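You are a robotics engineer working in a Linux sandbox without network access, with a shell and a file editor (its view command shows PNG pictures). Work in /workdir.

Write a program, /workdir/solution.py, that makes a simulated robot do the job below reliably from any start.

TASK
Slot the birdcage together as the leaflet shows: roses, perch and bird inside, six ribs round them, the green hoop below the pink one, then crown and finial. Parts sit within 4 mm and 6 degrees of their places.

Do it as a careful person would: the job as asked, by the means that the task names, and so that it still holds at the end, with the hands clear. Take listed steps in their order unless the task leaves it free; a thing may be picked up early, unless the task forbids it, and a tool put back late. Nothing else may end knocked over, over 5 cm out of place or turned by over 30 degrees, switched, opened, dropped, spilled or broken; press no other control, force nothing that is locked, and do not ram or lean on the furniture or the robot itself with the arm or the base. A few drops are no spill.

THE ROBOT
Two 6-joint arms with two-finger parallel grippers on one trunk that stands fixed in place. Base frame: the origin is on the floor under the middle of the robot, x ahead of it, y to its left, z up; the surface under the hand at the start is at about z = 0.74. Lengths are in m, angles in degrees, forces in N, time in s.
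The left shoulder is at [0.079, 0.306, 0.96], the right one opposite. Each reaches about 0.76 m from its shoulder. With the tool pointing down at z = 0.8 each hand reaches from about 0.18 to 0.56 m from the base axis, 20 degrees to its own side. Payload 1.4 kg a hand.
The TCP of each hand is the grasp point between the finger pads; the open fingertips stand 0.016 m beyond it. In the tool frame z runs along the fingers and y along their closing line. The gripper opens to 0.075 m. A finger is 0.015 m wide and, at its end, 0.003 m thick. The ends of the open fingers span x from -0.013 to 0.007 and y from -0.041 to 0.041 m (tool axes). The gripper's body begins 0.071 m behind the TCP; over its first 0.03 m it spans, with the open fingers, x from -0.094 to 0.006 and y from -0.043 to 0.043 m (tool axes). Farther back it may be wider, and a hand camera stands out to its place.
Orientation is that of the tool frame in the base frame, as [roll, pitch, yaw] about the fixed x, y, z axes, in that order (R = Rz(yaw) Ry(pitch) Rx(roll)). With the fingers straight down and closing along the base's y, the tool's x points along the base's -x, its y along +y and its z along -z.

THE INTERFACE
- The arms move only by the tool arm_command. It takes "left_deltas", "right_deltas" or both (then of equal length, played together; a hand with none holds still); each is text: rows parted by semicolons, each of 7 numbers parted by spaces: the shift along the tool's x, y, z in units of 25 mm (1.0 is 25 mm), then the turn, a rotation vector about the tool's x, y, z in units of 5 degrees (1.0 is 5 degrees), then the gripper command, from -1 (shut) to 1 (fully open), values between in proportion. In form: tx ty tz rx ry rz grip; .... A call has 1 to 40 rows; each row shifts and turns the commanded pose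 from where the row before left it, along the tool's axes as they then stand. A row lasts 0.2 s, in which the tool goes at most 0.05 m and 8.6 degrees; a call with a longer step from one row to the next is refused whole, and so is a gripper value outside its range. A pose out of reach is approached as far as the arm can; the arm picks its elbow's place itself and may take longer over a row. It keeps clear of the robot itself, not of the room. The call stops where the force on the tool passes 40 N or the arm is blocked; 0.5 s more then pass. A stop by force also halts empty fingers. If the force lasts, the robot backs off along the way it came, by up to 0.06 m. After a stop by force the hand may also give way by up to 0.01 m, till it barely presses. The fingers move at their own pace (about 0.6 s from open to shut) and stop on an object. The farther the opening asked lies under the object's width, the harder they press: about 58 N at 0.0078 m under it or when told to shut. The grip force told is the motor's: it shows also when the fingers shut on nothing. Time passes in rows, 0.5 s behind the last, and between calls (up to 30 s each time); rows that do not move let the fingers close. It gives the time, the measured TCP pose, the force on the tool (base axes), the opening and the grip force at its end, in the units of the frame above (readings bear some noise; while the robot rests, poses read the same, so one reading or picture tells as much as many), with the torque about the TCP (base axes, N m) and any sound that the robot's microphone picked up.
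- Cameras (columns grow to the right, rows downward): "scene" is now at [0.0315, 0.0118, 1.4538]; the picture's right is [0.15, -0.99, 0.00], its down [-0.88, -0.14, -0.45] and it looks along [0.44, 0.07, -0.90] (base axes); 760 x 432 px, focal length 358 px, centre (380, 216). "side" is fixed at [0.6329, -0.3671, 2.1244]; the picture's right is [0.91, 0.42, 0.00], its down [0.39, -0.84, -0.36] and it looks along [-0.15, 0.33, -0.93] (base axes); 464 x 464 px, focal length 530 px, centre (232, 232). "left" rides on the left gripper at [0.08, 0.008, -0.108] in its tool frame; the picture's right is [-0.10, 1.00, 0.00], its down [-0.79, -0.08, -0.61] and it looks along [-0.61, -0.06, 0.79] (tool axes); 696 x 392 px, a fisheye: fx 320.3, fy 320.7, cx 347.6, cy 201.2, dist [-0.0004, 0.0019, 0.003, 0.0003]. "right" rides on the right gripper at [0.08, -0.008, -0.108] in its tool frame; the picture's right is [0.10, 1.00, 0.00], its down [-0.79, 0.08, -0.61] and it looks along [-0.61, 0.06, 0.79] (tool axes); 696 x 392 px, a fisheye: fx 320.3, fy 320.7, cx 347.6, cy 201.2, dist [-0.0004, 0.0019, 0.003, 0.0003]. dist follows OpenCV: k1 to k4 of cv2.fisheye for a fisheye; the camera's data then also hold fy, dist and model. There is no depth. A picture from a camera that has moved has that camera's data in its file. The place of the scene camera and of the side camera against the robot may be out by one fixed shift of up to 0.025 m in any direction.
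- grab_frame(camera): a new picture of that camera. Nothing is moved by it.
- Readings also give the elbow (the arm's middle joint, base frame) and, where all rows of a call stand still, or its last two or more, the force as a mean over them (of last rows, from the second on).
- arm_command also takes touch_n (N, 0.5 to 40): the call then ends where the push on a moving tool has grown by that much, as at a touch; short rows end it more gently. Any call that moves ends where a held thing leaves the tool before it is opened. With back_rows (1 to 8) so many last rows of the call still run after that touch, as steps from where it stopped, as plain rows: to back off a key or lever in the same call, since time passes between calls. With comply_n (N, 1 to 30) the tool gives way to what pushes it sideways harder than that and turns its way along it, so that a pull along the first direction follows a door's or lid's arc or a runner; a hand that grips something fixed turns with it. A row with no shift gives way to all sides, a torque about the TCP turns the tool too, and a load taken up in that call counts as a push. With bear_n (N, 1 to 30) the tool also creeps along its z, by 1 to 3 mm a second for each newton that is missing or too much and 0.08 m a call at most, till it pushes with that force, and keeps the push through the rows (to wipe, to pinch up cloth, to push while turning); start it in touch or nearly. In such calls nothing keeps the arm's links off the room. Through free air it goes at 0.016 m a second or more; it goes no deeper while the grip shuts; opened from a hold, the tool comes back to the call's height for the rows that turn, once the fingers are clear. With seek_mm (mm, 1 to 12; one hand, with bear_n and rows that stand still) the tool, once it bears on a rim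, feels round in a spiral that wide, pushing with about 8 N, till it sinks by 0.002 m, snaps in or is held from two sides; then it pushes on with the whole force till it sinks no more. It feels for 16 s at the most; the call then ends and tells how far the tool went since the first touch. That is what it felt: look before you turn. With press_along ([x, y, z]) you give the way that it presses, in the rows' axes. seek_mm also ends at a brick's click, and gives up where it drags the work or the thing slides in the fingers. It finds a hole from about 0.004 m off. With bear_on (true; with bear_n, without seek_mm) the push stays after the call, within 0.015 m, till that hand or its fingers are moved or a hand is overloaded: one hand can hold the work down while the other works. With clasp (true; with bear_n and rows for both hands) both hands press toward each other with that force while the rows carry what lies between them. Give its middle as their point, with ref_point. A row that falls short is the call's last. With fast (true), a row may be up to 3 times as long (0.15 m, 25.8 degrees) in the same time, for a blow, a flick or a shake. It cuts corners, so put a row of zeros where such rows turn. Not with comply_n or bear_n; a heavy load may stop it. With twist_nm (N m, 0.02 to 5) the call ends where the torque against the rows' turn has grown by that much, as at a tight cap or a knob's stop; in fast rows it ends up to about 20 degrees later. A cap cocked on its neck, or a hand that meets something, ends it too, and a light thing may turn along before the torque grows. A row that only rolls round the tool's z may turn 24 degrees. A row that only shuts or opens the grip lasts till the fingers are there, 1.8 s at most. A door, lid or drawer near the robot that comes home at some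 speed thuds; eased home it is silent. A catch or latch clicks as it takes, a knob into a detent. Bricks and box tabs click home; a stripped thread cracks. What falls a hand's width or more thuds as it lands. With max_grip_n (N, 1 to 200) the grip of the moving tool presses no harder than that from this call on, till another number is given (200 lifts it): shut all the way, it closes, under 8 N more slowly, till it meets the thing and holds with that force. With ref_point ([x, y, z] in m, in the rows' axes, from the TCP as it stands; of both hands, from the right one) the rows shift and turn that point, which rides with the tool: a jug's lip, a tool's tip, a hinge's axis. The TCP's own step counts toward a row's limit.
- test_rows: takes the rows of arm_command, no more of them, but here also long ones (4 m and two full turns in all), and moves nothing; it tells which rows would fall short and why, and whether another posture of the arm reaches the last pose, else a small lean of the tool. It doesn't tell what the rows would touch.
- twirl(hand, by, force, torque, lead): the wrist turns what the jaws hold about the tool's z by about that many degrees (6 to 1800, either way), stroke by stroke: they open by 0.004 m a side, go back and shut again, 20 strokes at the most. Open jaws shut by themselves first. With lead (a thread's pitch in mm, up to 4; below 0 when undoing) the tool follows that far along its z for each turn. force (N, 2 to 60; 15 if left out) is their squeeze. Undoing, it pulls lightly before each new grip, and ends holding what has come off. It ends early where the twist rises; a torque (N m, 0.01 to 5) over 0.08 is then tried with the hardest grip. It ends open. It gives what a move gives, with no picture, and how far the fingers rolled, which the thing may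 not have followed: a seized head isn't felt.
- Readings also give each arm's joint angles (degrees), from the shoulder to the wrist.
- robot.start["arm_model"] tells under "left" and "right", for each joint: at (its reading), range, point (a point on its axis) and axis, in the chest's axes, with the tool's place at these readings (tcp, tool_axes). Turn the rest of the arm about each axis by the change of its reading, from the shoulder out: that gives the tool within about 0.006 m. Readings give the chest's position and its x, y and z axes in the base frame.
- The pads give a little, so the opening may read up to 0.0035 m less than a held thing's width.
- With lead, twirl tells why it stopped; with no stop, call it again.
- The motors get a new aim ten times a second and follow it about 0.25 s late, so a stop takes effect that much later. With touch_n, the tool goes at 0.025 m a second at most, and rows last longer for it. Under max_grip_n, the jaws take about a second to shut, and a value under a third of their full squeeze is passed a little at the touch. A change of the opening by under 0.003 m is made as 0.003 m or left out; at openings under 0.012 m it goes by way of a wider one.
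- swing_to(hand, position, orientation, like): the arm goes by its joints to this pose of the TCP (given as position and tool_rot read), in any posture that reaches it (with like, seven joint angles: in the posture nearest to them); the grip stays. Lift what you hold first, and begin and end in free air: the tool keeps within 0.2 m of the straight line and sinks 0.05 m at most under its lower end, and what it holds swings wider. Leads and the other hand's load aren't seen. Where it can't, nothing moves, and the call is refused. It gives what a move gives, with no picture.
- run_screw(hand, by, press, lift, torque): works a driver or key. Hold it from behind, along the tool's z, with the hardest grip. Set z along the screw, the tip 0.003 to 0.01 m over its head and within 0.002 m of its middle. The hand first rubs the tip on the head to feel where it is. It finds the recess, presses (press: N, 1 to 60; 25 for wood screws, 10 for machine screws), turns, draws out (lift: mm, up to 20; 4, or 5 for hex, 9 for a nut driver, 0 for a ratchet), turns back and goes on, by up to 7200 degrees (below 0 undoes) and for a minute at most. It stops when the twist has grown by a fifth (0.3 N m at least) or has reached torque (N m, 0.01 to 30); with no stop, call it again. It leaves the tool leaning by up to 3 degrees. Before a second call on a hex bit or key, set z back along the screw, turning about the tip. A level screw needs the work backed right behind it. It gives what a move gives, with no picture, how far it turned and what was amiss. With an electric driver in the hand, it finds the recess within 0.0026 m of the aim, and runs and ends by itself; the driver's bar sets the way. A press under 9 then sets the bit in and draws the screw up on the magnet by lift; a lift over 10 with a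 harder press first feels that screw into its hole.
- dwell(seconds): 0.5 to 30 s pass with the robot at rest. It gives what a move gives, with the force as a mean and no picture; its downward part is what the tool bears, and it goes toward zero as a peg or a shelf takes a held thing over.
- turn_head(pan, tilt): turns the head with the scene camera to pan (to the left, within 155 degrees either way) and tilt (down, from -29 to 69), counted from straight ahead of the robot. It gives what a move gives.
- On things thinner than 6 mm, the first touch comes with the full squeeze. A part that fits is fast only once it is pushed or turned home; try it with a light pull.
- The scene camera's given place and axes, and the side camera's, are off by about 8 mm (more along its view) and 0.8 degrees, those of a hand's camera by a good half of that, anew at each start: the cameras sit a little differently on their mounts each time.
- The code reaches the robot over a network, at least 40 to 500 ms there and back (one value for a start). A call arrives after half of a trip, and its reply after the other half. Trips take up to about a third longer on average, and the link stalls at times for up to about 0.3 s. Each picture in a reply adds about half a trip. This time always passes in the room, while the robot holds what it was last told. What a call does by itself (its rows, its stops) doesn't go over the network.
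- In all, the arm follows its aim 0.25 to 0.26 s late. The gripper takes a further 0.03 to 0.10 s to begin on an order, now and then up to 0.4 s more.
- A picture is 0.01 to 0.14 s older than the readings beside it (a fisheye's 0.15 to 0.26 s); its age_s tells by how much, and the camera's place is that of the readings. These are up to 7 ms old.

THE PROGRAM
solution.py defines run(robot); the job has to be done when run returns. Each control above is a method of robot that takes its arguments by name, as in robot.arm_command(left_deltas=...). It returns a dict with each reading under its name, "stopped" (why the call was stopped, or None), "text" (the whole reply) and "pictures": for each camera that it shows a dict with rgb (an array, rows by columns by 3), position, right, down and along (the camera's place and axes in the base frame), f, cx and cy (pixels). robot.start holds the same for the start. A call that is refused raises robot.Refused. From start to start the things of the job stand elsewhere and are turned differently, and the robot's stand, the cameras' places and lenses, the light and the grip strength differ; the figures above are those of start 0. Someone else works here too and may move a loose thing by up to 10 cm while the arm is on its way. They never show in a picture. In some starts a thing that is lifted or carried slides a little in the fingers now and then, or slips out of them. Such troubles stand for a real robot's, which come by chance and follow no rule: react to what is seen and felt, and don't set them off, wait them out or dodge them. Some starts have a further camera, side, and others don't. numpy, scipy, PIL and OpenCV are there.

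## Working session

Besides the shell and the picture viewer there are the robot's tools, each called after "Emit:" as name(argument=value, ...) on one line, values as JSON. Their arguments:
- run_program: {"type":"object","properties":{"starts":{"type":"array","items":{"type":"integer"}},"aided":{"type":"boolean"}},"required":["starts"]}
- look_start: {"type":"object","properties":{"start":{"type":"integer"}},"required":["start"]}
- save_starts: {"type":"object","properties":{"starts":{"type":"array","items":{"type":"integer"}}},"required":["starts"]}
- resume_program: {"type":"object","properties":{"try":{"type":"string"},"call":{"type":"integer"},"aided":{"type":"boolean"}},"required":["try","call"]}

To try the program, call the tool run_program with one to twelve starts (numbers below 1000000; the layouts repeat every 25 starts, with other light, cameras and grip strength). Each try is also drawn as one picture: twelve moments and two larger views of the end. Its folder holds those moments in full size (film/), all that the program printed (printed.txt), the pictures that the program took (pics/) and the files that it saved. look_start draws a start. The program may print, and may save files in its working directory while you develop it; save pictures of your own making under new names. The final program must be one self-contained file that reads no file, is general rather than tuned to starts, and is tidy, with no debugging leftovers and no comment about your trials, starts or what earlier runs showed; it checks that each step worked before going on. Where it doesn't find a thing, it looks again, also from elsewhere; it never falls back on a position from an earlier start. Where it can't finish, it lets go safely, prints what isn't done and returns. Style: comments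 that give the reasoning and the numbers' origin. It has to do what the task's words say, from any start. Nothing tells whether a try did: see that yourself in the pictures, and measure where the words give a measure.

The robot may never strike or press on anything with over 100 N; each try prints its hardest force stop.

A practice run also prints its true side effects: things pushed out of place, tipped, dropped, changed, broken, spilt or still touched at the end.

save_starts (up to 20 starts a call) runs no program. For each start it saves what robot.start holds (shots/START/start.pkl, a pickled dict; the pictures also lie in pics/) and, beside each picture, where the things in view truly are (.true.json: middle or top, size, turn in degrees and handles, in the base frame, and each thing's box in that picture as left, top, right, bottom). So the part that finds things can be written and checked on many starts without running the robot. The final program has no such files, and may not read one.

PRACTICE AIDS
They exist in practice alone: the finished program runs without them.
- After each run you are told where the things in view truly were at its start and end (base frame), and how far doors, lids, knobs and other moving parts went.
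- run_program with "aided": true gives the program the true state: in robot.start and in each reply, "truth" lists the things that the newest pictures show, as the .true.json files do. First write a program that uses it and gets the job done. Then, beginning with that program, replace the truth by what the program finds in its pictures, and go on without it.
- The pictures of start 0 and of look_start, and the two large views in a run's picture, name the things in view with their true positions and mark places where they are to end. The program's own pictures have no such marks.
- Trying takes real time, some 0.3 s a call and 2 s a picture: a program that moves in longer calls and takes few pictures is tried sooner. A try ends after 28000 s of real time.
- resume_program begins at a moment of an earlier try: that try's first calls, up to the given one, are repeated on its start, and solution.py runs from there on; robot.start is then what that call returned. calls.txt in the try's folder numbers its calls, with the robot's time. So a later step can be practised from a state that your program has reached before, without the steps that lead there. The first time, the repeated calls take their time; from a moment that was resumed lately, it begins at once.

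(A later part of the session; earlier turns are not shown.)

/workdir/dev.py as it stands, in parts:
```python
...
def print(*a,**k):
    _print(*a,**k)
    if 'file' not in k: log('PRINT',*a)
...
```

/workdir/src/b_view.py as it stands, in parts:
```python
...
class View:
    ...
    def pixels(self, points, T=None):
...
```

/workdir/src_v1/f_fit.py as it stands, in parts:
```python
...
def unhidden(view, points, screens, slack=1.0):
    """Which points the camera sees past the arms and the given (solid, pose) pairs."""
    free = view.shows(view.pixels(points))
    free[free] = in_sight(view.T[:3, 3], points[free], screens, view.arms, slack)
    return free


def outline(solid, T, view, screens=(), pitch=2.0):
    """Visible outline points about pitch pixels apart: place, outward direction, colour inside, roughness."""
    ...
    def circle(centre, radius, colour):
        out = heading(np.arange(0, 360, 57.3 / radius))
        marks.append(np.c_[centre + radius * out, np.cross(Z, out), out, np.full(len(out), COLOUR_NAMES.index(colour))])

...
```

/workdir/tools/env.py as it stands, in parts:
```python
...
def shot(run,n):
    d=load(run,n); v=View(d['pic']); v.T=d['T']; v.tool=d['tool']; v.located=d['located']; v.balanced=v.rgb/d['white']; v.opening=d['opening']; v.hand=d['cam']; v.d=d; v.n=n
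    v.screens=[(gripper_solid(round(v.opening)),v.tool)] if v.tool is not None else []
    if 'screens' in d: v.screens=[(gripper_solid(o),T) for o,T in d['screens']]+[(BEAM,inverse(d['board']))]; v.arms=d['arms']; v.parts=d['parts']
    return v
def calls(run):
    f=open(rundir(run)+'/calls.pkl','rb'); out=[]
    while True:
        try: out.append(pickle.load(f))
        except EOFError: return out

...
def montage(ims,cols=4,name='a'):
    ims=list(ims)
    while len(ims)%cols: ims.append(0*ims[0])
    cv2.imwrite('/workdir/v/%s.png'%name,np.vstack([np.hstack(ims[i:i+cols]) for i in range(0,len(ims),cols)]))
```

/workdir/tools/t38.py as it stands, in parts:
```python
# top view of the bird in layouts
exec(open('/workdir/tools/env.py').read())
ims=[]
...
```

```bash
cd /workdir; for d in runs/014_*; do echo == $d; grep -v -E "#[0-9]+ (shot|arm . [0-9]+  F)" $d/log.txt | cut -c1-170 | tail -n +3; done
```

```text
== runs/014_start10
  121    =search lost []
  121 TEST 2 36
  121   pick bird at [-107.8  177.4   15.5] tilt 106.7 yaw -98.0 axis 172: r w2 @[-20, 6, 16] 16/44/r-1 open 20 c2.8
  215    =sight True [-108.4  177.3   15.5] tilt 108.5 yaw -98.0 axis 172
  236      #9 arm r 8 {'touch_n': 10} F [-2. -4.  1.] w 20.2/0N 
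  244      #11 arm r 1 {'max_grip_n': 7} F [ 0. -1.  1.] w 1.2/24N 
  247      #12 arm r 1 {'max_grip_n': 25} F [ 1. -0.  0.] w 1.2/24N 
  257    =measure sup 0.70 dP [-0.8 -1.3  0.2  0.  -1.7 -3.7] [-107.3  178.1   42.2] tilt 108.6 yaw -94.0 axis 176
  272      #15 dwe r 1 {'seconds': 2} F [ 0.  1. -1.] w 1.2/24N 
  275    =measure sup 0.70 dP [ 0.1 -0.  -0.2  0.3 -1.2  0.1] [-107.2  178.1   42.9] tilt 108.4 yaw -93.9 axis 176
  285      #17 arm r 7 {'touch_n': 10} F [-0. -0.  0.] w 1.2/24N 
  289      #18 arm r 1 {'max_grip_n': 200} F [-0.  1.  0.] w 20.2/0N 
  299    =sight True [-106.8  177.3   15.7] tilt 109.5 yaw -94.1 axis 176
  299 TEST 23 291
  300   pick bird at [-106.8  177.3   15.7] tilt 109.5 yaw -94.1 axis 176: r w23 @[10, 5, 18] 18/50/r-3 open 41 c3.6
  326    =sight True [-106.7  177.5   15.3] tilt 108.0 yaw -93.6 axis 176
  345      #23 arm r 8 {'touch_n': 10} F [-1. -1.  0.] w 41.2/0N 
  357      #25 arm r 1 {'max_grip_n': 7} F [-0.  1.  0.] w 23.5/8N 
  363      #26 arm r 1 {'max_grip_n': 25} F [ 0. -1.  0.] w 23.0/22N 
  374    =measure sup 0.71 dP [-1.9  0.8  2.2 -2.2  1.  -2.3] [-105.8  180.4   40.5] tilt 106.2 yaw -90.7 axis 179
  386      #29 dwe r 1 {'seconds': 2} F [-0. -1. -1.] w 23.0/22N 
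  391    =measure sup 0.70 dP [-0.7  0.1  1.  -1.2 -0.6  0. ] [-105.2  181.3   40. ] tilt 105.6 yaw -90.3 axis 179
  406      #31 arm r 7 {'touch_n': 10} F [ 1. -0. -0.] w 23.0/22N 
  411      #32 arm r 1 {'max_grip_n': 200} F [ 0. -0.  1.] w 41.0/0N 
  421    =sight True [-105.8  178.8   15. ] tilt 107.3 yaw -91.7 axis 178
== runs/014_start11
   90    =search lost []
   90 TEST 53 96
   90   pick bird at [-222.5  -59.9    4.1] tilt 82.8 yaw -65.6 axis -155: l w53 @[0, 5, 23] 9/168/r1 open 71 c6.4
  158    =watch True 60/90/r-9 [-142. -180.   68.]
  165    =sight True [-222.2  -60.     1.1] tilt 76.3 yaw -68.5 axis -155
  186      #11 arm l 8 {'touch_n': 10} F [1. 0. 0.] w 71.1/0N 
  195      #12 arm l 1 {'max_grip_n': 7} F [-1.  1.  1.] w 51.6/8N 
  204      #13 arm l 1 {'max_grip_n': 25} F [ 0.  0. -1.] w 51.0/26N 
  214    =measure sup 0.14 dP [0. 0. 0. 0. 0. 0.] [-222.   -60.7   29.5] tilt 76.3 yaw -68.4 axis -155
  228      #16 dwe r 1 {'seconds': 2} F [ 0.  0. -0.] w 75.0/0N 
  233    =measure sup 0.11 dP [0. 0. 0. 0. 0. 0.] [-221.9  -60.8   29.6] tilt 76.3 yaw -68.4 axis -155
  246      #18 arm l 6 {'touch_n': 10} F [-1.  0.  1.] w 51.0/25N 
  250      #19 arm l 1 {'max_grip_n': 200} F [0. 1. 0.] w 71.1/0N 
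  258    =sight False None
== runs/014_start12
  100    =search lost []
  100 TEST 23 291
  101   pick bird at [-152.8 -292.7   14.6] tilt 102.4 yaw 43.5 axis -47: r w23 @[8, 5, 17] 7/-98/r0 open 41 c2.7
  168    =sight True [-152.7 -292.7   15.2] tilt 105.6 yaw 43.3 axis -47
  190      #9 arm r 8 {'touch_n': 10} F [-1.  1.  1.] w 41.0/0N 
  203      #10 arm r 1 {'max_grip_n': 7} F [-0.  0. -1.] w 22.0/6N 
  211      #11 arm r 1 {'max_grip_n': 25} F [-0.  0. -0.] w 21.6/21N 
  224    =measure sup 0.74 dP [ 0.4 -0.3  1.  -0.7  0.4  0.5] [-152.1 -293.8   42.7] tilt 106.5 yaw 42.7 axis -48
  236      #14 dwe r 1 {'seconds': 2} F [-1. -0. -1.] w 21.6/20N 
  241    =measure sup 0.75 dP [-0.1 -0.   0.2 -0.2 -0.   0. ] [-151.9 -293.8   42.6] tilt 106.7 yaw 42.6 axis -48
  253      #16 arm r 7 {'touch_n': 10} F [-1. -0.  1.] w 21.6/21N 
  259      #17 arm r 1 {'max_grip_n': 200} F [ 0. -0. -0.] w 40.3/0N 
  269    =sight True [-153.8 -297.8   18.9] tilt 116.4 yaw 40.4 axis -46
  269 TEST 34 63
  269   pick bird at [-153.8 -297.8   18.9] tilt 116.4 yaw 40.4 axis -46: r w34 @[-3, 5, 8] 28/115/r-1 open 44 c6.3
  292    =sight True [-153.3 -297.8   17.8] tilt 117.0 yaw 40.3 axis -45
  317      #23 arm r 8 {'touch_n': 10} F [ 0. -2.  6.] w 44.6/0N 
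  352      #25 arm r 1 {'max_grip_n': 7} F [ 2. -1.  2.] w 20.2/8N 
  358      #26 arm r 1 {'max_grip_n': 25} F [-0.  1. -0.] w 20.2/21N 
  371    =measure sup 0.35 dP [ -3.6   2.    0.8   1.1 -29.5   3.1] [-151.7 -293.8   45.4] tilt 113.1 yaw 23.6 axis -50
  398      #29 dwe r 1 {'seconds': 2} F [ 0. -1. -2.] w 20.2/21N 
  403    =measure sup 0.55 dP [  2.3   1.5  -5.4  -8.9 -20.5   7. ] [-153.2 -296.2   50.8] tilt 122.2 yaw -3.4 axis -57
  415      #31 arm r 5 {'touch_n': 10} F [-0. -0. -1.] w 20.2/21N 
  421      #32 arm r 1 {'max_grip_n': 200} F [-1. -1.  0.] w 43.9/0N 
  432    =sight True [-154.3 -287.2    6.7] tilt 75.2 yaw 36.6 axis -50
== runs/014_start13
   89    =search lost []
   89 TEST 2 36
   89   pick bird at [-177.8  255.1   15.4] tilt 107.1 yaw 131.6 axis 41: l w2 @[-20, 6, 16] 19/-81/r-2 open 20 c2.8
  141    =sight True [-178.1  255.5   15.2] tilt 109.0 yaw 130.7 axis 40
  159      #9 arm l 8 {'touch_n': 10} F [0. 1. 1.] w 20.0/0N 
  169      #10 arm l 1 {'max_grip_n': 7} F [-1.  0.  0.] w 1.6/9N 
  172      #11 arm l 1 {'max_grip_n': 25} F [ 1. -1. -1.] w 1.4/22N 
  182    =measure sup 0.74 dP [-0.7 -1.5  0.  -0.9  0.6 -3.9] [-178.9  254.1   44. ] tilt 109.6 yaw 134.6 axis 45
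  195      #14 dwe r 1 {'seconds': 2} F [0. 0. 0.] w 75.0/0N 
  199    =measure sup 0.76 dP [-0.1 -0.1  0.  -0.8  0.5 -0.3] [-178.8  254.    44.1] tilt 109.1 yaw 134.9 axis 45
  210      #16 arm l 7 {'touch_n': 10} F [-1. -0.  1.] w 1.4/23N 
  216      #17 arm l 1 {'max_grip_n': 200} F [ 0. -1.  0.] w 20.2/0N 
  226    =sight True [-184.9  251.5    7.3] tilt 76.9 yaw 130.6 axis 43
  226 TEST 53 96
  226   pick bird at [-184.9  251.5    7.3] tilt 76.9 yaw 130.6 axis 43: l w53 @[0, 5, 21] 31/16/r5 open 59 c12.0
  257    =sight True [-184.   250.9    5.7] tilt 74.8 yaw 130.8 axis 45
  269      #22 arm l 8 {'touch_n': 10} F [-1. -0.  1.] w 59.3/0N 
  280      #23 arm l 1 {'max_grip_n': 7} F [0. 1. 2.] w 52.2/6N 
  293      #24 arm l 1 {'max_grip_n': 25} F [ 0. -1.  2.] w 51.5/23N 
  304    =measure sup 0.85 dP [ 0.5 -0.2  0.7 -0.2 -0.5 -0.4] [-184.   251.1   34.3] tilt 75.5 yaw 131.1 axis 45
  316      #27 dwe r 1 {'seconds': 2} F [ 1.  0. -0.] w 75.0/0N 
  319    =measure sup 0.84 dP [-0.5 -0.1  0.6 -0.8 -0.  -0.3] [-184.2  251.    33.6] tilt 75.7 yaw 131.0 axis 45
  330      #29 arm l 7 {'touch_n': 10} F [-1. -0.  1.] w 51.5/23N 
  335      #30 arm l 1 {'max_grip_n': 200} F [ 0. -0.  0.] w 58.7/0N 
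  343    =sight True [-184.4  250.6    7.3] tilt 74.7 yaw 130.8 axis 45
== runs/014_start14
  114    =search lost []
  114 TEST 34 63
  114 no pick
== runs/014_start17
  110    =search lost []
  110 TEST 53 96
  111 no pick
== runs/014_start22
   88    =search lost []
   88 TEST 53 96
   89   pick bird at [-201.7 -154.6    8.3] tilt 73.6 yaw 148.1 axis 61: r w53 @[0, 5, 24] 14/-100/r2 open 71 c3.4
  136    =sight True [-200.  -154.6    2.4] tilt 76.3 yaw 149.1 axis 60
  162      #9 arm r 8 {'touch_n': 10} F [-0. -0.  4.] w 70.9/0N stopped in row 8 (right hand): the force on the tool changed by as much as was asked; the commanded pose n
  191      #11 arm r 1 {'max_grip_n': 7} F [1. 2. 5.] w 51.8/9N 
  204      #12 arm r 1 {'max_grip_n': 25} F [1. 2. 5.] w 51.5/22N 
  215    =measure sup 0.83 dP [-0.8 -0.   0.5 -1.   0.5 -1.5] [-199.  -153.2   28.8] tilt 76.4 yaw 150.4 axis 61
  226      #15 dwe r 1 {'seconds': 2} F [-0.  0. -0.] w 51.1/22N 
  229    =measure sup 0.83 dP [-0.2  0.   0.3 -0.9  0.4 -0.5] [-198.9 -153.2   28.6] tilt 76.7 yaw 150.7 axis 61
  238      #17 arm r 6 {'touch_n': 10} F [-0. -1.  1.] w 51.1/22N 
  242      #18 arm r 1 {'max_grip_n': 200} F [ 1. -0. -1.] w 71.3/0N 
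  253    =sight True [-199.9 -155.     2.1] tilt 76.0 yaw 148.9 axis 60
  253 TEST 2 36
  253 no pick
== runs/014_start7
  113    =search lost []
  113 TEST 34 63
  114   pick bird at [-113.6 -263.2   14. ] tilt 100.0 yaw 158.0 axis 68: r w34 @[-1, 5, 9] 10/-115/r0 open 52 c3.1
  174    =sight True [-113.8 -263.1   14.7] tilt 108.0 yaw 155.2 axis 65
  197      #9 arm r 8 {'touch_n': 10} F [-2.  0.  1.] w 51.9/0N 
  207      #11 arm r 1 {'max_grip_n': 7} F [ 0.  0. -0.] w 31.8/10N 
  211      #12 arm r 1 {'max_grip_n': 25} F [-1. -0. -0.] w 31.5/26N 
  220    =measure sup 0.67 dP [-1.4  0.8  1.  -0.3 -0.3 -2. ] [-112.2 -263.4   41.8] tilt 107.6 yaw 157.4 axis 68
  235      #15 dwe r 1 {'seconds': 2} F [ 1. -1.  0.] w 31.5/25N 
  239    =measure sup 0.68 dP [-0.2  0.   0.5 -0.2  0.  -0.1] [-111.9 -263.7   42.1] tilt 107.4 yaw 157.5 axis 68
  250      #17 arm r 7 {'touch_n': 10} F [-2.  0.  1.] w 31.5/26N 
  254      #18 arm r 1 {'max_grip_n': 200} F [ 0.  0. -0.] w 52.5/0N 
  263    =sight True [-113.6 -263.4   14.6] tilt 108.3 yaw 157.6 axis 68
  263 TEST 23 291
  263   pick bird at [-113.6 -263.4   14.6] tilt 108.3 yaw 157.6 axis 68: r w23 @[10, 5, 18] 15/-60/r-3 open 41 c2.7
  286    =sight True [-113.7 -263.5   14.5] tilt 108.5 yaw 157.7 axis 68
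  308      #24 arm r 8 {'touch_n': 10} F [-0. -0.  1.] w 40.5/0N 
  318      #25 arm r 1 {'max_grip_n': 7} F [0. 1. 0.] w 23.7/4N 
  326      #26 arm r 1 {'max_grip_n': 25} F [-0.  1.  1.] w 23.1/26N 
  338    =measure sup 0.68 dP [-1.2  0.2  1.3 -2.6  2.6 -2. ] [-113.9 -264.5   39.8] tilt 105.3 yaw 160.3 axis 71
  354      #29 dwe r 1 {'seconds': 2} F [ 0.  0. -0.] w 23.1/26N 
  357    =measure sup 0.71 dP [-0.2  0.   0.6 -1.7 -0.2 -0.1] [-113.4 -264.8   40. ] tilt 104.1 yaw 160.8 axis 71
  368      #31 arm r 7 {'touch_n': 10} F [-0.  1.  1.] w 23.1/26N 
  373      #32 arm r 1 {'max_grip_n': 200} F [ 1.  0. -1.] w 41.1/0N 
  381    =sight True [-113.9 -264.3   15.1] tilt 107.8 yaw 159.0 axis 69
```

```bash
cd /workdir; export OMP_NUM_THREADS=1; grep shot runs/014_start22/log.txt runs/014_start11/log.txt; cat > tools/t40.py <<'E'
exec(open('/workdir/tools/env.py').read())
ims=[]
for a in sys.argv[1:]:
    run,n=a.split(':'); v=shot(run,int(n)); im=np.uint8(255*(v.rgb[:,:,::-1]/255.)**.8).copy()
    p,_,_,c=MARKS; k=unhidden(v,p+.3*Z,[(FIXTURES,np.eye(4)),*v.screens],3)&(np.arange(len(p))%3==0)
    for q in v.pixels(p[k]): cv2.circle(im,tuple(np.int32(q*16)),8,(0,255,255),-1,cv2.LINE_AA,4)
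    for kind,T,_ in v.parts:
        if T is not None:
            for q in v.pixels(outline(SOLIDS[kind],T,v,v.screens,3)[0]): cv2.circle(im,tuple(np.int32(q*16)),10,(0,0,255),-1,cv2.LINE_AA,4)
    if v.hand in HANDS: im=im[::-1,::-1]
    im=cv2.resize(np.ascontiguousarray(im),(696,392)); cv2.putText(im,f"{a} {v.hand} {v.located}",(5,20),0,.7,(0,255,255),2); ims.append(im)
montage(ims,2)
E
python tools/t40.py 14s22:4 14s22:5 14s11:4 14s11:6
```

```text
runs/014_start22/log.txt:   64      #3 shot 1 l [-1.   0.7 -0.8  0.1  0.1  0.1] 
runs/014_start22/log.txt:   71      #4 shot 2 r [-1.7  2.1 -1.8  0.4 -0.   0. ] 
runs/014_start22/log.txt:   75      #5 shot 3 s  
runs/014_start22/log.txt:  132      #7 shot 4 r [ 1.5 -0.7 -0.2  0.  -0.4  0.1] 
runs/014_start22/log.txt:  214      #14 shot 5 r [-0.1  0.2 -0.5  0.1  0.1  0.1] 
runs/014_start22/log.txt:  229      #16 shot 6 r [ 0.  -0.   0.1  0.   0.  -0. ] 
runs/014_start22/log.txt:  250      #20 shot 7 r [-0.1 -1.2 -0.4 -0.1 -0.  -0.2] 
runs/014_start11/log.txt:   67      #3 shot 1 l [-1.  -1.2 -0.6 -0.4 -0.1  0. ] 
runs/014_start11/log.txt:   74      #4 shot 2 r [ 2.4  2.7  0.6  0.9 -0.9  0.2] 
runs/014_start11/log.txt:   78      #5 shot 3 s  
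runs/014_start11/log.txt:  138      #7 shot 4 l [ 1.9  2.6 -3.   0.7 -0.4  0.1] 
runs/014_start11/log.txt:  162      #9 shot 5 r [ 0.7 -3.2 -0.9 -0.4  0.6 -0.2] 
runs/014_start11/log.txt:  213      #15 shot 6 l [ 0.2  0.3 -0.7  0.   0.   0.1] 
runs/014_start11/log.txt:  232      #17 shot 7 l [ 0.  -0.1  0.1 -0.  -0.  -0. ] 
runs/014_start11/log.txt:  258      #21 shot 8 l [-1.6 -0.5  0.   0.  -0.  -0.2] 
```

View /workdir/v/a.png

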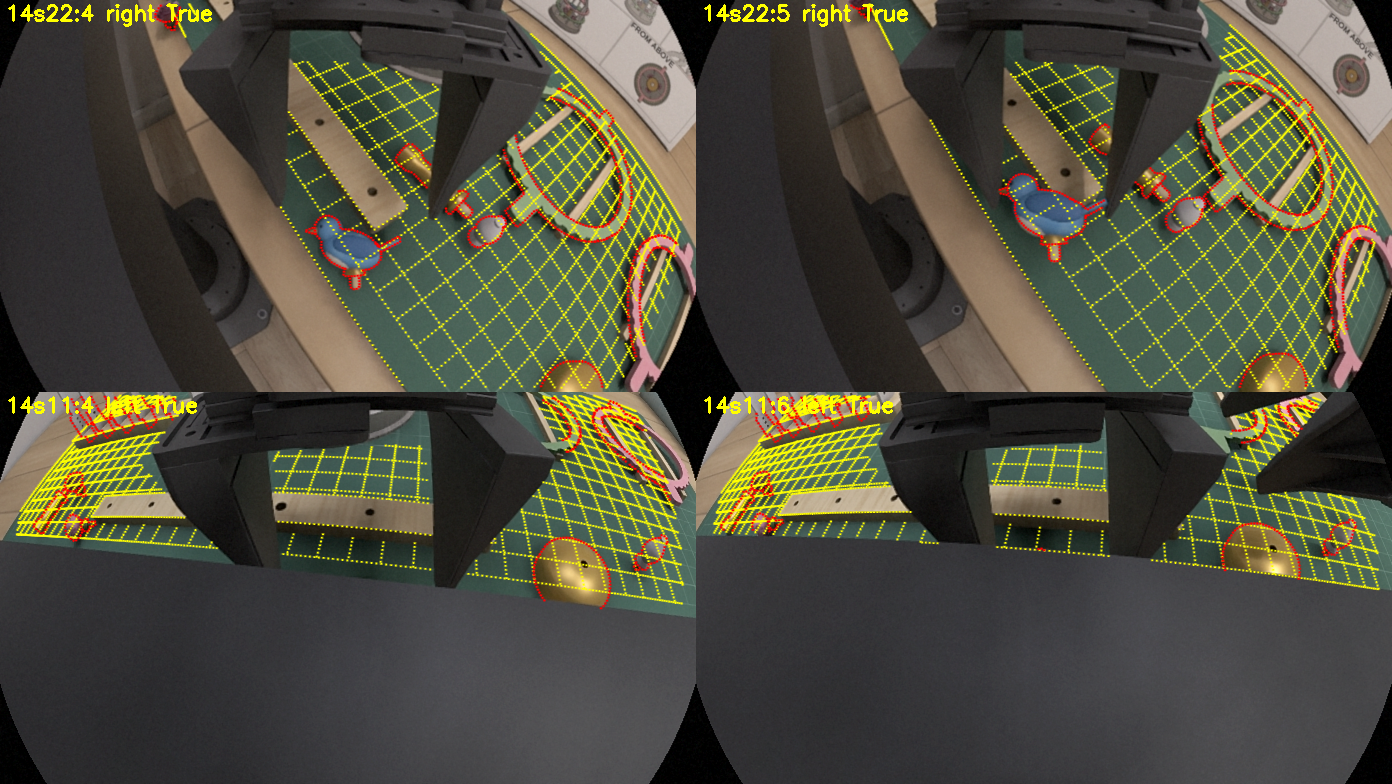

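```bash
cd /workdir; export OMP_NUM_THREADS=1; cat > tools/t41.py <<'E'
exec(open('/workdir/tools/env.py').read())
C=calls(sys.argv[1]); t=0; acc=collections.defaultdict(lambda:[0,0,0.]); prev='start'
for name,k,r in C:
    if 'clock' not in r: continue
    dt=r['clock']-t; t=r['clock']
    rows=sum(k.get(h+'_deltas','').count(';')+1 for h in HANDS if h+'_deltas' in k)
    key=(prev if name=='arm_command' else '')+'>'+name[:4]+('T' if 'touch_n' in k else 'G' if 'max_grip_n' in k else ''); a=acc[key]; a[0]+=1; a[1]+=rows; a[2]+=dt; prev=name[:4]
for key,a in sorted(acc.items()): print(key,a[0],'rows',a[1],'time %.0f'%a[2],'rest per call %.2f'%((a[2]-a[1]*.2-(.5*a[0] if a[1] else 0))/a[0]))
print(t)
E
python tools/t41.py 11s4; head -150 runs/011_start4/log.txt | cut -c1-150
```

```text
arm_>arm_ 209 rows 1278 time 723 rest per call 1.74
arm_>arm_T 82 rows 458 time 261 rest per call 1.56
start>arm_ 1 rows 5 time 15 rest per call 13.90
999.0
   13 board [539.7 -34.7 746. ] tilt 0.0 yaw 0.1
   13   search None
   47      #1 arm l 5  F [ 0. -1. -1.] w 74.9/0N 
   55      #2 arm r 9  F [0. 0. 2.] w 74.9/0N 
   59      #3 shot 1 l [-1.9 -0.4  0.2 -0.4 -0.3  0. ] 
   65      #4 shot 2 r [ 1.   1.   0.8  0.6 -0.6 -0. ] 
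   69      #5 shot 3 s  
  105    =search lost []
  105 FILL 0 rose [state 5] t=18
  122   pick rose at [-107.7  168.8    8.1] tilt 0.0 yaw 0.0: l w27 @[-2, 0, 16] 40/0/r-6 open 45 c1.2
  177      #6 arm l 12  F [ 1.  0. -0.] w 44.9/0N 
  181      #7 shot 4 l [-3.2  2.3 -0.2  0.1  0.2 -0.3] 
  181    =sight True [-107.1  168.1    8.3] tilt 0.7 yaw -0.1
  186      #8 arm l 1  F [-2.  2.  1.] w 44.9/0N 
  191      #9 arm l 8 {'touch_n': 10} F [-1. -0.  1.] w 44.9/0N 
  196      #10 arm l 1  F [-2.  1.  2.] w 26.9/60N 
  202      #11 arm l 4  F [ 0.  0. -0.] w 26.9/60N 
  205      #12 shot 5 l [-0.8 -0.9 -0.1  0.1  0.  -0.1] 
  206    =measure sup 0.70 dP [ 0.7  0.1 -0.6 -0.3  3.3  0.2] [-109.   166.9   36.5] tilt 3.4 yaw -0.2
  206   pass_on  [state 12] t=61
  207   insert l w27 @[-2, 0, 17] 44/-30/r-7 open 45 c1.6
  224      #13 arm l 6  F [-3.  3.  2.] w 26.9/60N 
  244      #14 arm r 15  F [-3. -1.  1.] w 74.9/0N 
  244    =watch True 60/90/r-9 [  7. -58.  98.]
  247      #15 shot 6 l [ 0.1  2.  -0.2  0.2 -0.   0.1] 
  253      #16 shot 7 r [-0.7 -1.5 -1.7 -0.1  0.3 -0. ] 
  253    =measure sup 0.87 dP [-0.8 -0.1  1.1  0.3 -1.5 -0.2] tip [0.7 1.6] h 20.0 lean [-0.7 -0.9]
  260      #17 arm l 2 {'touch_n': 10} F [-4.  2. -0.] w 26.9/60N 
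  263      #18 arm l 1  F [ 1. -1. -0.] w 26.9/60N 
  266      #19 shot 8 l [-0.5 -0.7 -0.2 -0.   0.1 -0.1] 
  270      #20 shot 9 r [-0.1 -0.2 -0.   0.   0.1 -0.1] 
  270    =measure sup 0.87 dP [-0.  -0.  -0.   0.  -0.6  0. ] tip [-0.4 -1. ] h 10.5 lean [-0.4 -0.5]
  276      #21 arm l 1 {'touch_n': 10} F [-2.  1.  1.] w 26.9/60N 
  279      #22 arm l 1  F [-1.  1.  1.] w 26.9/60N 
  281      #23 shot 10 l [-0.1 -0.6  0.1 -0.  -0.  -0. ] 
  285      #24 shot 11 r [-0.  -0.1 -0.   0.   0.  -0. ] 
  285    =measure sup 0.87 dP [-0.   0.   0.   0.1  0.1 -0.1] tip [-0.2 -1. ] h 10.6 lean [-0.1  0.1]
  295      #25 arm l 7 {'touch_n': 10} F [-2.  1.  5.] w 26.9/60N 
  299      #26 shot 12 l [ 0.4  0.2  0.7 -0.  -0.1  0.1] 
  304      #27 shot 13 r [-0. -0.  0.  0.  0. -0.] 
  304    =measure sup 0.84 dP [-0.1 -0.1 -0.1  0.5 -0.8 -0.6] tip [ 0.3 -0.8] h -0.2 lean [-1.1 -0.4]
  315      #28 arm l 1  F [1. 0. 0.] w 44.9/0N 
  318      #29 arm l 4  F [ 3. -1. -1.] w 44.9/0N 
  321      #30 shot 14 l [-0.5  0.2 -1.1  0.   0.1 -0.1] 
  325      #31 shot 15 r [ 0. -0.  0.  0.  0. -0.] 
  325    =verify rose off [0.6 1.3]
  325 FILL 1 rose [state 31] t=89
  330   pick rose at [-223.4  239.8    2.8] tilt 0.0 yaw 0.0: r w27 @[-2, 0, 16] 40/105/r-6 open 45 c1.4
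  350      #32 arm l 17  F [ 0. -0.  1.] w 44.9/0N 
  360      #33 arm r 13  F [-1. -1. -0.] w 44.9/0N 
  363      #34 shot 16 r [-1.3 -2.6 -0.9 -0.3 -0.1  0. ] 
  363    =sight True [-223.7  239.     2.7] tilt 1.4 yaw -0.1
  366      #35 arm r 1  F [-1. -2.  1.] w 44.9/0N 
  371      #36 arm r 8 {'touch_n': 10} F [-1. -2.  1.] w 44.9/0N 
  375      #37 arm r 1  F [-2. -2.  1.] w 26.9/60N 
  379      #38 arm r 4  F [-0.  0. -1.] w 26.9/60N 
  382      #39 shot 17 r [ 1.6 -1.2 -0.7 -0.   0.1 -0.2] 
  382    =measure sup 0.86 dP [-0.1  0.4 -0.8 -1.1  3.3  1. ] [-221.4  236.9   29.8] tilt 3.9 yaw -0.4
  382   pass_on  [state 39] t=113
  382   insert r w27 @[1, -3, 16] 43/-32/r-7 open 45 c1.8
  409      #40 arm r 26  F [-3. -2.  0.] w 26.9/59N 
  422      #41 arm l 14  F [-2.  1.  0.] w 44.9/0N 
  422    =watch True 60/-90/r-9 [-117.  143.  114.]
  425      #42 shot 18 r [-2.8  3.3  0.3  0.4 -0.   0.3] 
  430      #43 shot 19 l [ 0.6  0.8 -0.7  0.2  0.  -0.1] 
  430    =measure sup 0.83 dP [-1.1  0.   1.9 -0.1 -0.   0.3] tip [-2.4  2.6] h 19.7 lean [0.3 0.1]
  435      #44 arm r 3 {'touch_n': 10} F [-2. -2.  1.] w 26.9/59N 
  438      #45 arm r 1  F [-2. -2. -0.] w 26.9/59N 
  440      #46 shot 20 r [ 0.4 -0.1  0.   0.1  0.  -0. ] 
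  444      #47 shot 21 l [ 0.1 -0.   0.  -0.   0.   0. ] 
  444    =measure sup 0.84 dP [-0.2 -0.1  0.5  0.   1.   0.1] tip [ 0.8 -0.4] h 10.2 lean [0.7 0.7]
  454      #48 arm r 7 {'touch_n': 10} F [1. 2. 4.] w 26.9/59N 
  457      #49 shot 22 r [-0.2  0.5  0.2 -0.  -0.   0. ] 
  462      #50 shot 23 l [ 0.1  0.1 -0.  -0.  -0.   0. ] 
  462    =measure sup 0.81 dP [ 0.6 -0.1 -0.6 -0.   1.6  0. ] tip [-0.5  0.2] h -0.4 lean [1.4 2.1]
  469      #51 arm r 1  F [ 0.  0. -0.] w 44.9/0N 
  472      #52 arm r 4  F [ 1.  2. -0.] w 44.9/0N 
  474      #53 shot 24 r [ 1.4 -3.1 -0.8 -0.1  0.1 -0.3] 
  477      #54 shot 25 l [ 0.   0.1 -0.1 -0.   0.   0. ] 
  477    =verify rose off [0.8 3.3]
  477 FILL 2 rose [state 54] t=138
  481   pick rose at [-228.9 -127.7    2.1] tilt 0.0 yaw 0.0: l w27 @[-2, 0, 16] 40/-120/r-6 open 45 c1.4
  498      #55 arm r 16  F [ 2. -1. -1.] w 44.9/0N 
  505      #56 arm l 8  F [-3.  3.  0.] w 44.9/0N 
  508      #57 shot 26 l [ 0.1  0.7 -0.8  0.2 -0.3 -0.2] 
  508    =sight True [-229.1 -128.     2.3] tilt 1.6 yaw 0.1
  513      #58 arm l 8 {'touch_n': 10} F [-1.  1.  1.] w 44.9/0N 
  516      #59 arm l 1  F [-1.  1. -0.] w 27.3/60N 
  519      #60 arm l 4  F [ 0. -1. -0.] w 27.3/60N 
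  522      #61 shot 27 l [ 2.2  1.2 -1.3  0.2  0.1  0.3] 
  522    =measure sup 0.85 dP [-1.1  0.1 -1.4 -0.1  3.   0.1] [-228.1 -126.6   30.6] tilt 3.2 yaw 0.2
  522   pass_on  [state 61] t=157
  522   insert l w27 @[2, 3, 14] 43/0/r-7 open 45 c2.4
  544      #62 arm l 21  F [-0.  0.  1.] w 27.3/60N 
  562      #63 arm r 19  F [ 4. -0. -0.] w 44.9/0N 
  562    =watch True 60/90/r-9 [ 44. -66.  95.]
  564      #64 shot 28 l [-0.9 -1.1  0.1 -0.   0.1 -0.2] 
  569      #65 shot 29 r [ 0.4 -1.   0.1  0.  -0.  -0.1] 
  569    =measure sup 0.82 dP [-0.9 -0.   1.2  0.1 -1.3 -0.2] tip [ 0.6 -1.3] h 21.0 lean [-0.3 -1.2]
  574      #66 arm l 3 {'touch_n': 10} F [ 0. -0.  0.] w 27.3/60N 
  577      #67 arm l 1  F [-0.  1.  0.] w 27.3/60N 
  580      #68 shot 30 l [ 0.5  0.5  0.1  0.  -0.   0.1] 
  583      #69 shot 31 r [ 0.2  0.1  0.4  0.  -0.   0. ] 
  583    =measure sup 0.83 dP [-0.1 -0.   0.2 -0.1  0.2 -0. ] tip [0.5 0.4] h 10.5 lean [0.  0.2]
  593      #70 arm l 7 {'touch_n': 10} F [-1.  2.  2.] w 27.3/60N 
  596      #71 shot 32 l [-0.1 -0.2  0.2 -0.1 -0.  -0. ] 
  601      #72 shot 33 r [ 0.   0.   0.2  0.  -0.   0. ] 
  601    =measure sup 0.71 dP [ 0.2  0.  -0.4 -0.2  0.5  0. ] tip [0.2 0.2] h -0.2 lean [0.  0.6]
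  608      #73 arm l 1  F [ 0. -0.  1.] w 45.2/0N 
  611      #74 arm l 4  F [ 3. -2. -0.] w 45.2/0N 
  613      #75 shot 34 l [ 0.2  0.7 -1.   0.1  0.   0. ] 
  616      #76 shot 35 r [ 0.   0.   0.1  0.  -0.  -0. ] 
  617    =verify rose off [0.6 0.9]
  617 FILL 3 perch [state 76] t=183
  626   pick perch at [-168.9  252.9    9.3] tilt 91.5 yaw 57.3: l w16 @[-4, 0, 47] 22/57/r4 open 26 c3.9
  661      #77 arm l 20  F [ 1. -0.  0.] w 26.1/0N 
  665      #78 shot 36 l [ 0.9 -0.9  0.1 -0.3 -0.2 -0.2] 
  666    =sight False [-168.9  252.9    9.3] tilt 91.5 yaw 57.3
  666 PRINT Trying again, as the perch is no longer where it was
  666   search perch
  680      #79 arm l 17  F [1. 1. 2.] w 26.1/0N 
  690      #80 arm r 18  F [-1. -1.  1.] w 44.9/0N 
  693      #81 shot 37 l [-0.4 -0.5  0.2 -0.1 -0.1 -0.2] 
  697      #82 shot 38 r [-0.   0.9 -0.4  0.2  0.   0. ] 
  700      #83 shot 39 s  
  701    =search lost []
  709   pick perch at [-141.   337.5    8.4] tilt 89.0 yaw -108.3: l w16 @[-4, 0, 47] 19/72/r3 open 34 c2.1
  736      #84 arm l 17  F [-0.  0. -0.] w 34.3/0N 
  740      #85 shot 40 l [-0.1 -0.3  0.3  0.   0.1  0. ] 
  741    =sight True [-141.8  338.2    9.1] tilt 93.2 yaw 62.0
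  745      #86 arm l 1  F [-1. -0. -0.] w 34.3/0N 
  753      #87 arm l 8 {'touch_n': 10} F [-0. -1.  5.] w 34.3/0N 
  763      #88 arm l 1  F [-2. -1.  4.] w 14.4/60N 
  771      #89 arm l 4  F [-1. -0. -0.] w 14.4/60N 
  775      #90 shot 41 l [ 0.1  0.4 -0.2 -0.  -0.   0.1] 
  775    =measure sup 0.99 dP [ 1.7  0.1 -0.5 -0.6  1.6  0.1] [-140.6  339.5   36.9] tilt 94.8 yaw 71.0
  775   pass_on  [state 90] t=233
  784   set_down l w16 @[-6, 0, 47] 18/45/r3 open 34 c2.1
  831      #91 arm l 6  F [-2.  3. -0.] w 14.4/60N 
  835      #92 shot 42 l [-0.5 -1.7  0.1 -0.  -0.  -0.2] 
  835    =measure sup 0.98 dP [ 0.   0.   0.2 -0.9 -0.2 -0.2] [-86.7 107.   26.8] tilt 93.1 yaw 19.1
  845      #93 arm l 6 {'touch_n': 10} F [ 0. -1. -0.] w 14.4/60N 
  850      #94 arm l 1  F [-1.  0. -1.] w 34.3/0N 
  854      #95 arm l 4  F [ 0.  0. -0.] w 34.3/0N 
  856      #96 shot 43 l [ 1.2  1.7 -0.5  0.1 -0.   0.2] 
  857    =sight True [-88.7 110.   10.1] tilt 94.8 yaw 17.5
  869   pick perch at [-88.7 110.   10.1] tilt 94.8 yaw 43.8: l w14 @[4, 0, 25] 5/44/r-1 open 32 c2.7
  916      #97 arm l 28  F [-2.  1.  1.] w 31.6/0N 
  919      #98 shot 44 l [0.6 0.  0.7 0.  0.  0. ] 
  920    =sight True [-88.1 110.7   8.1] tilt 91.9 yaw 49.7
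```

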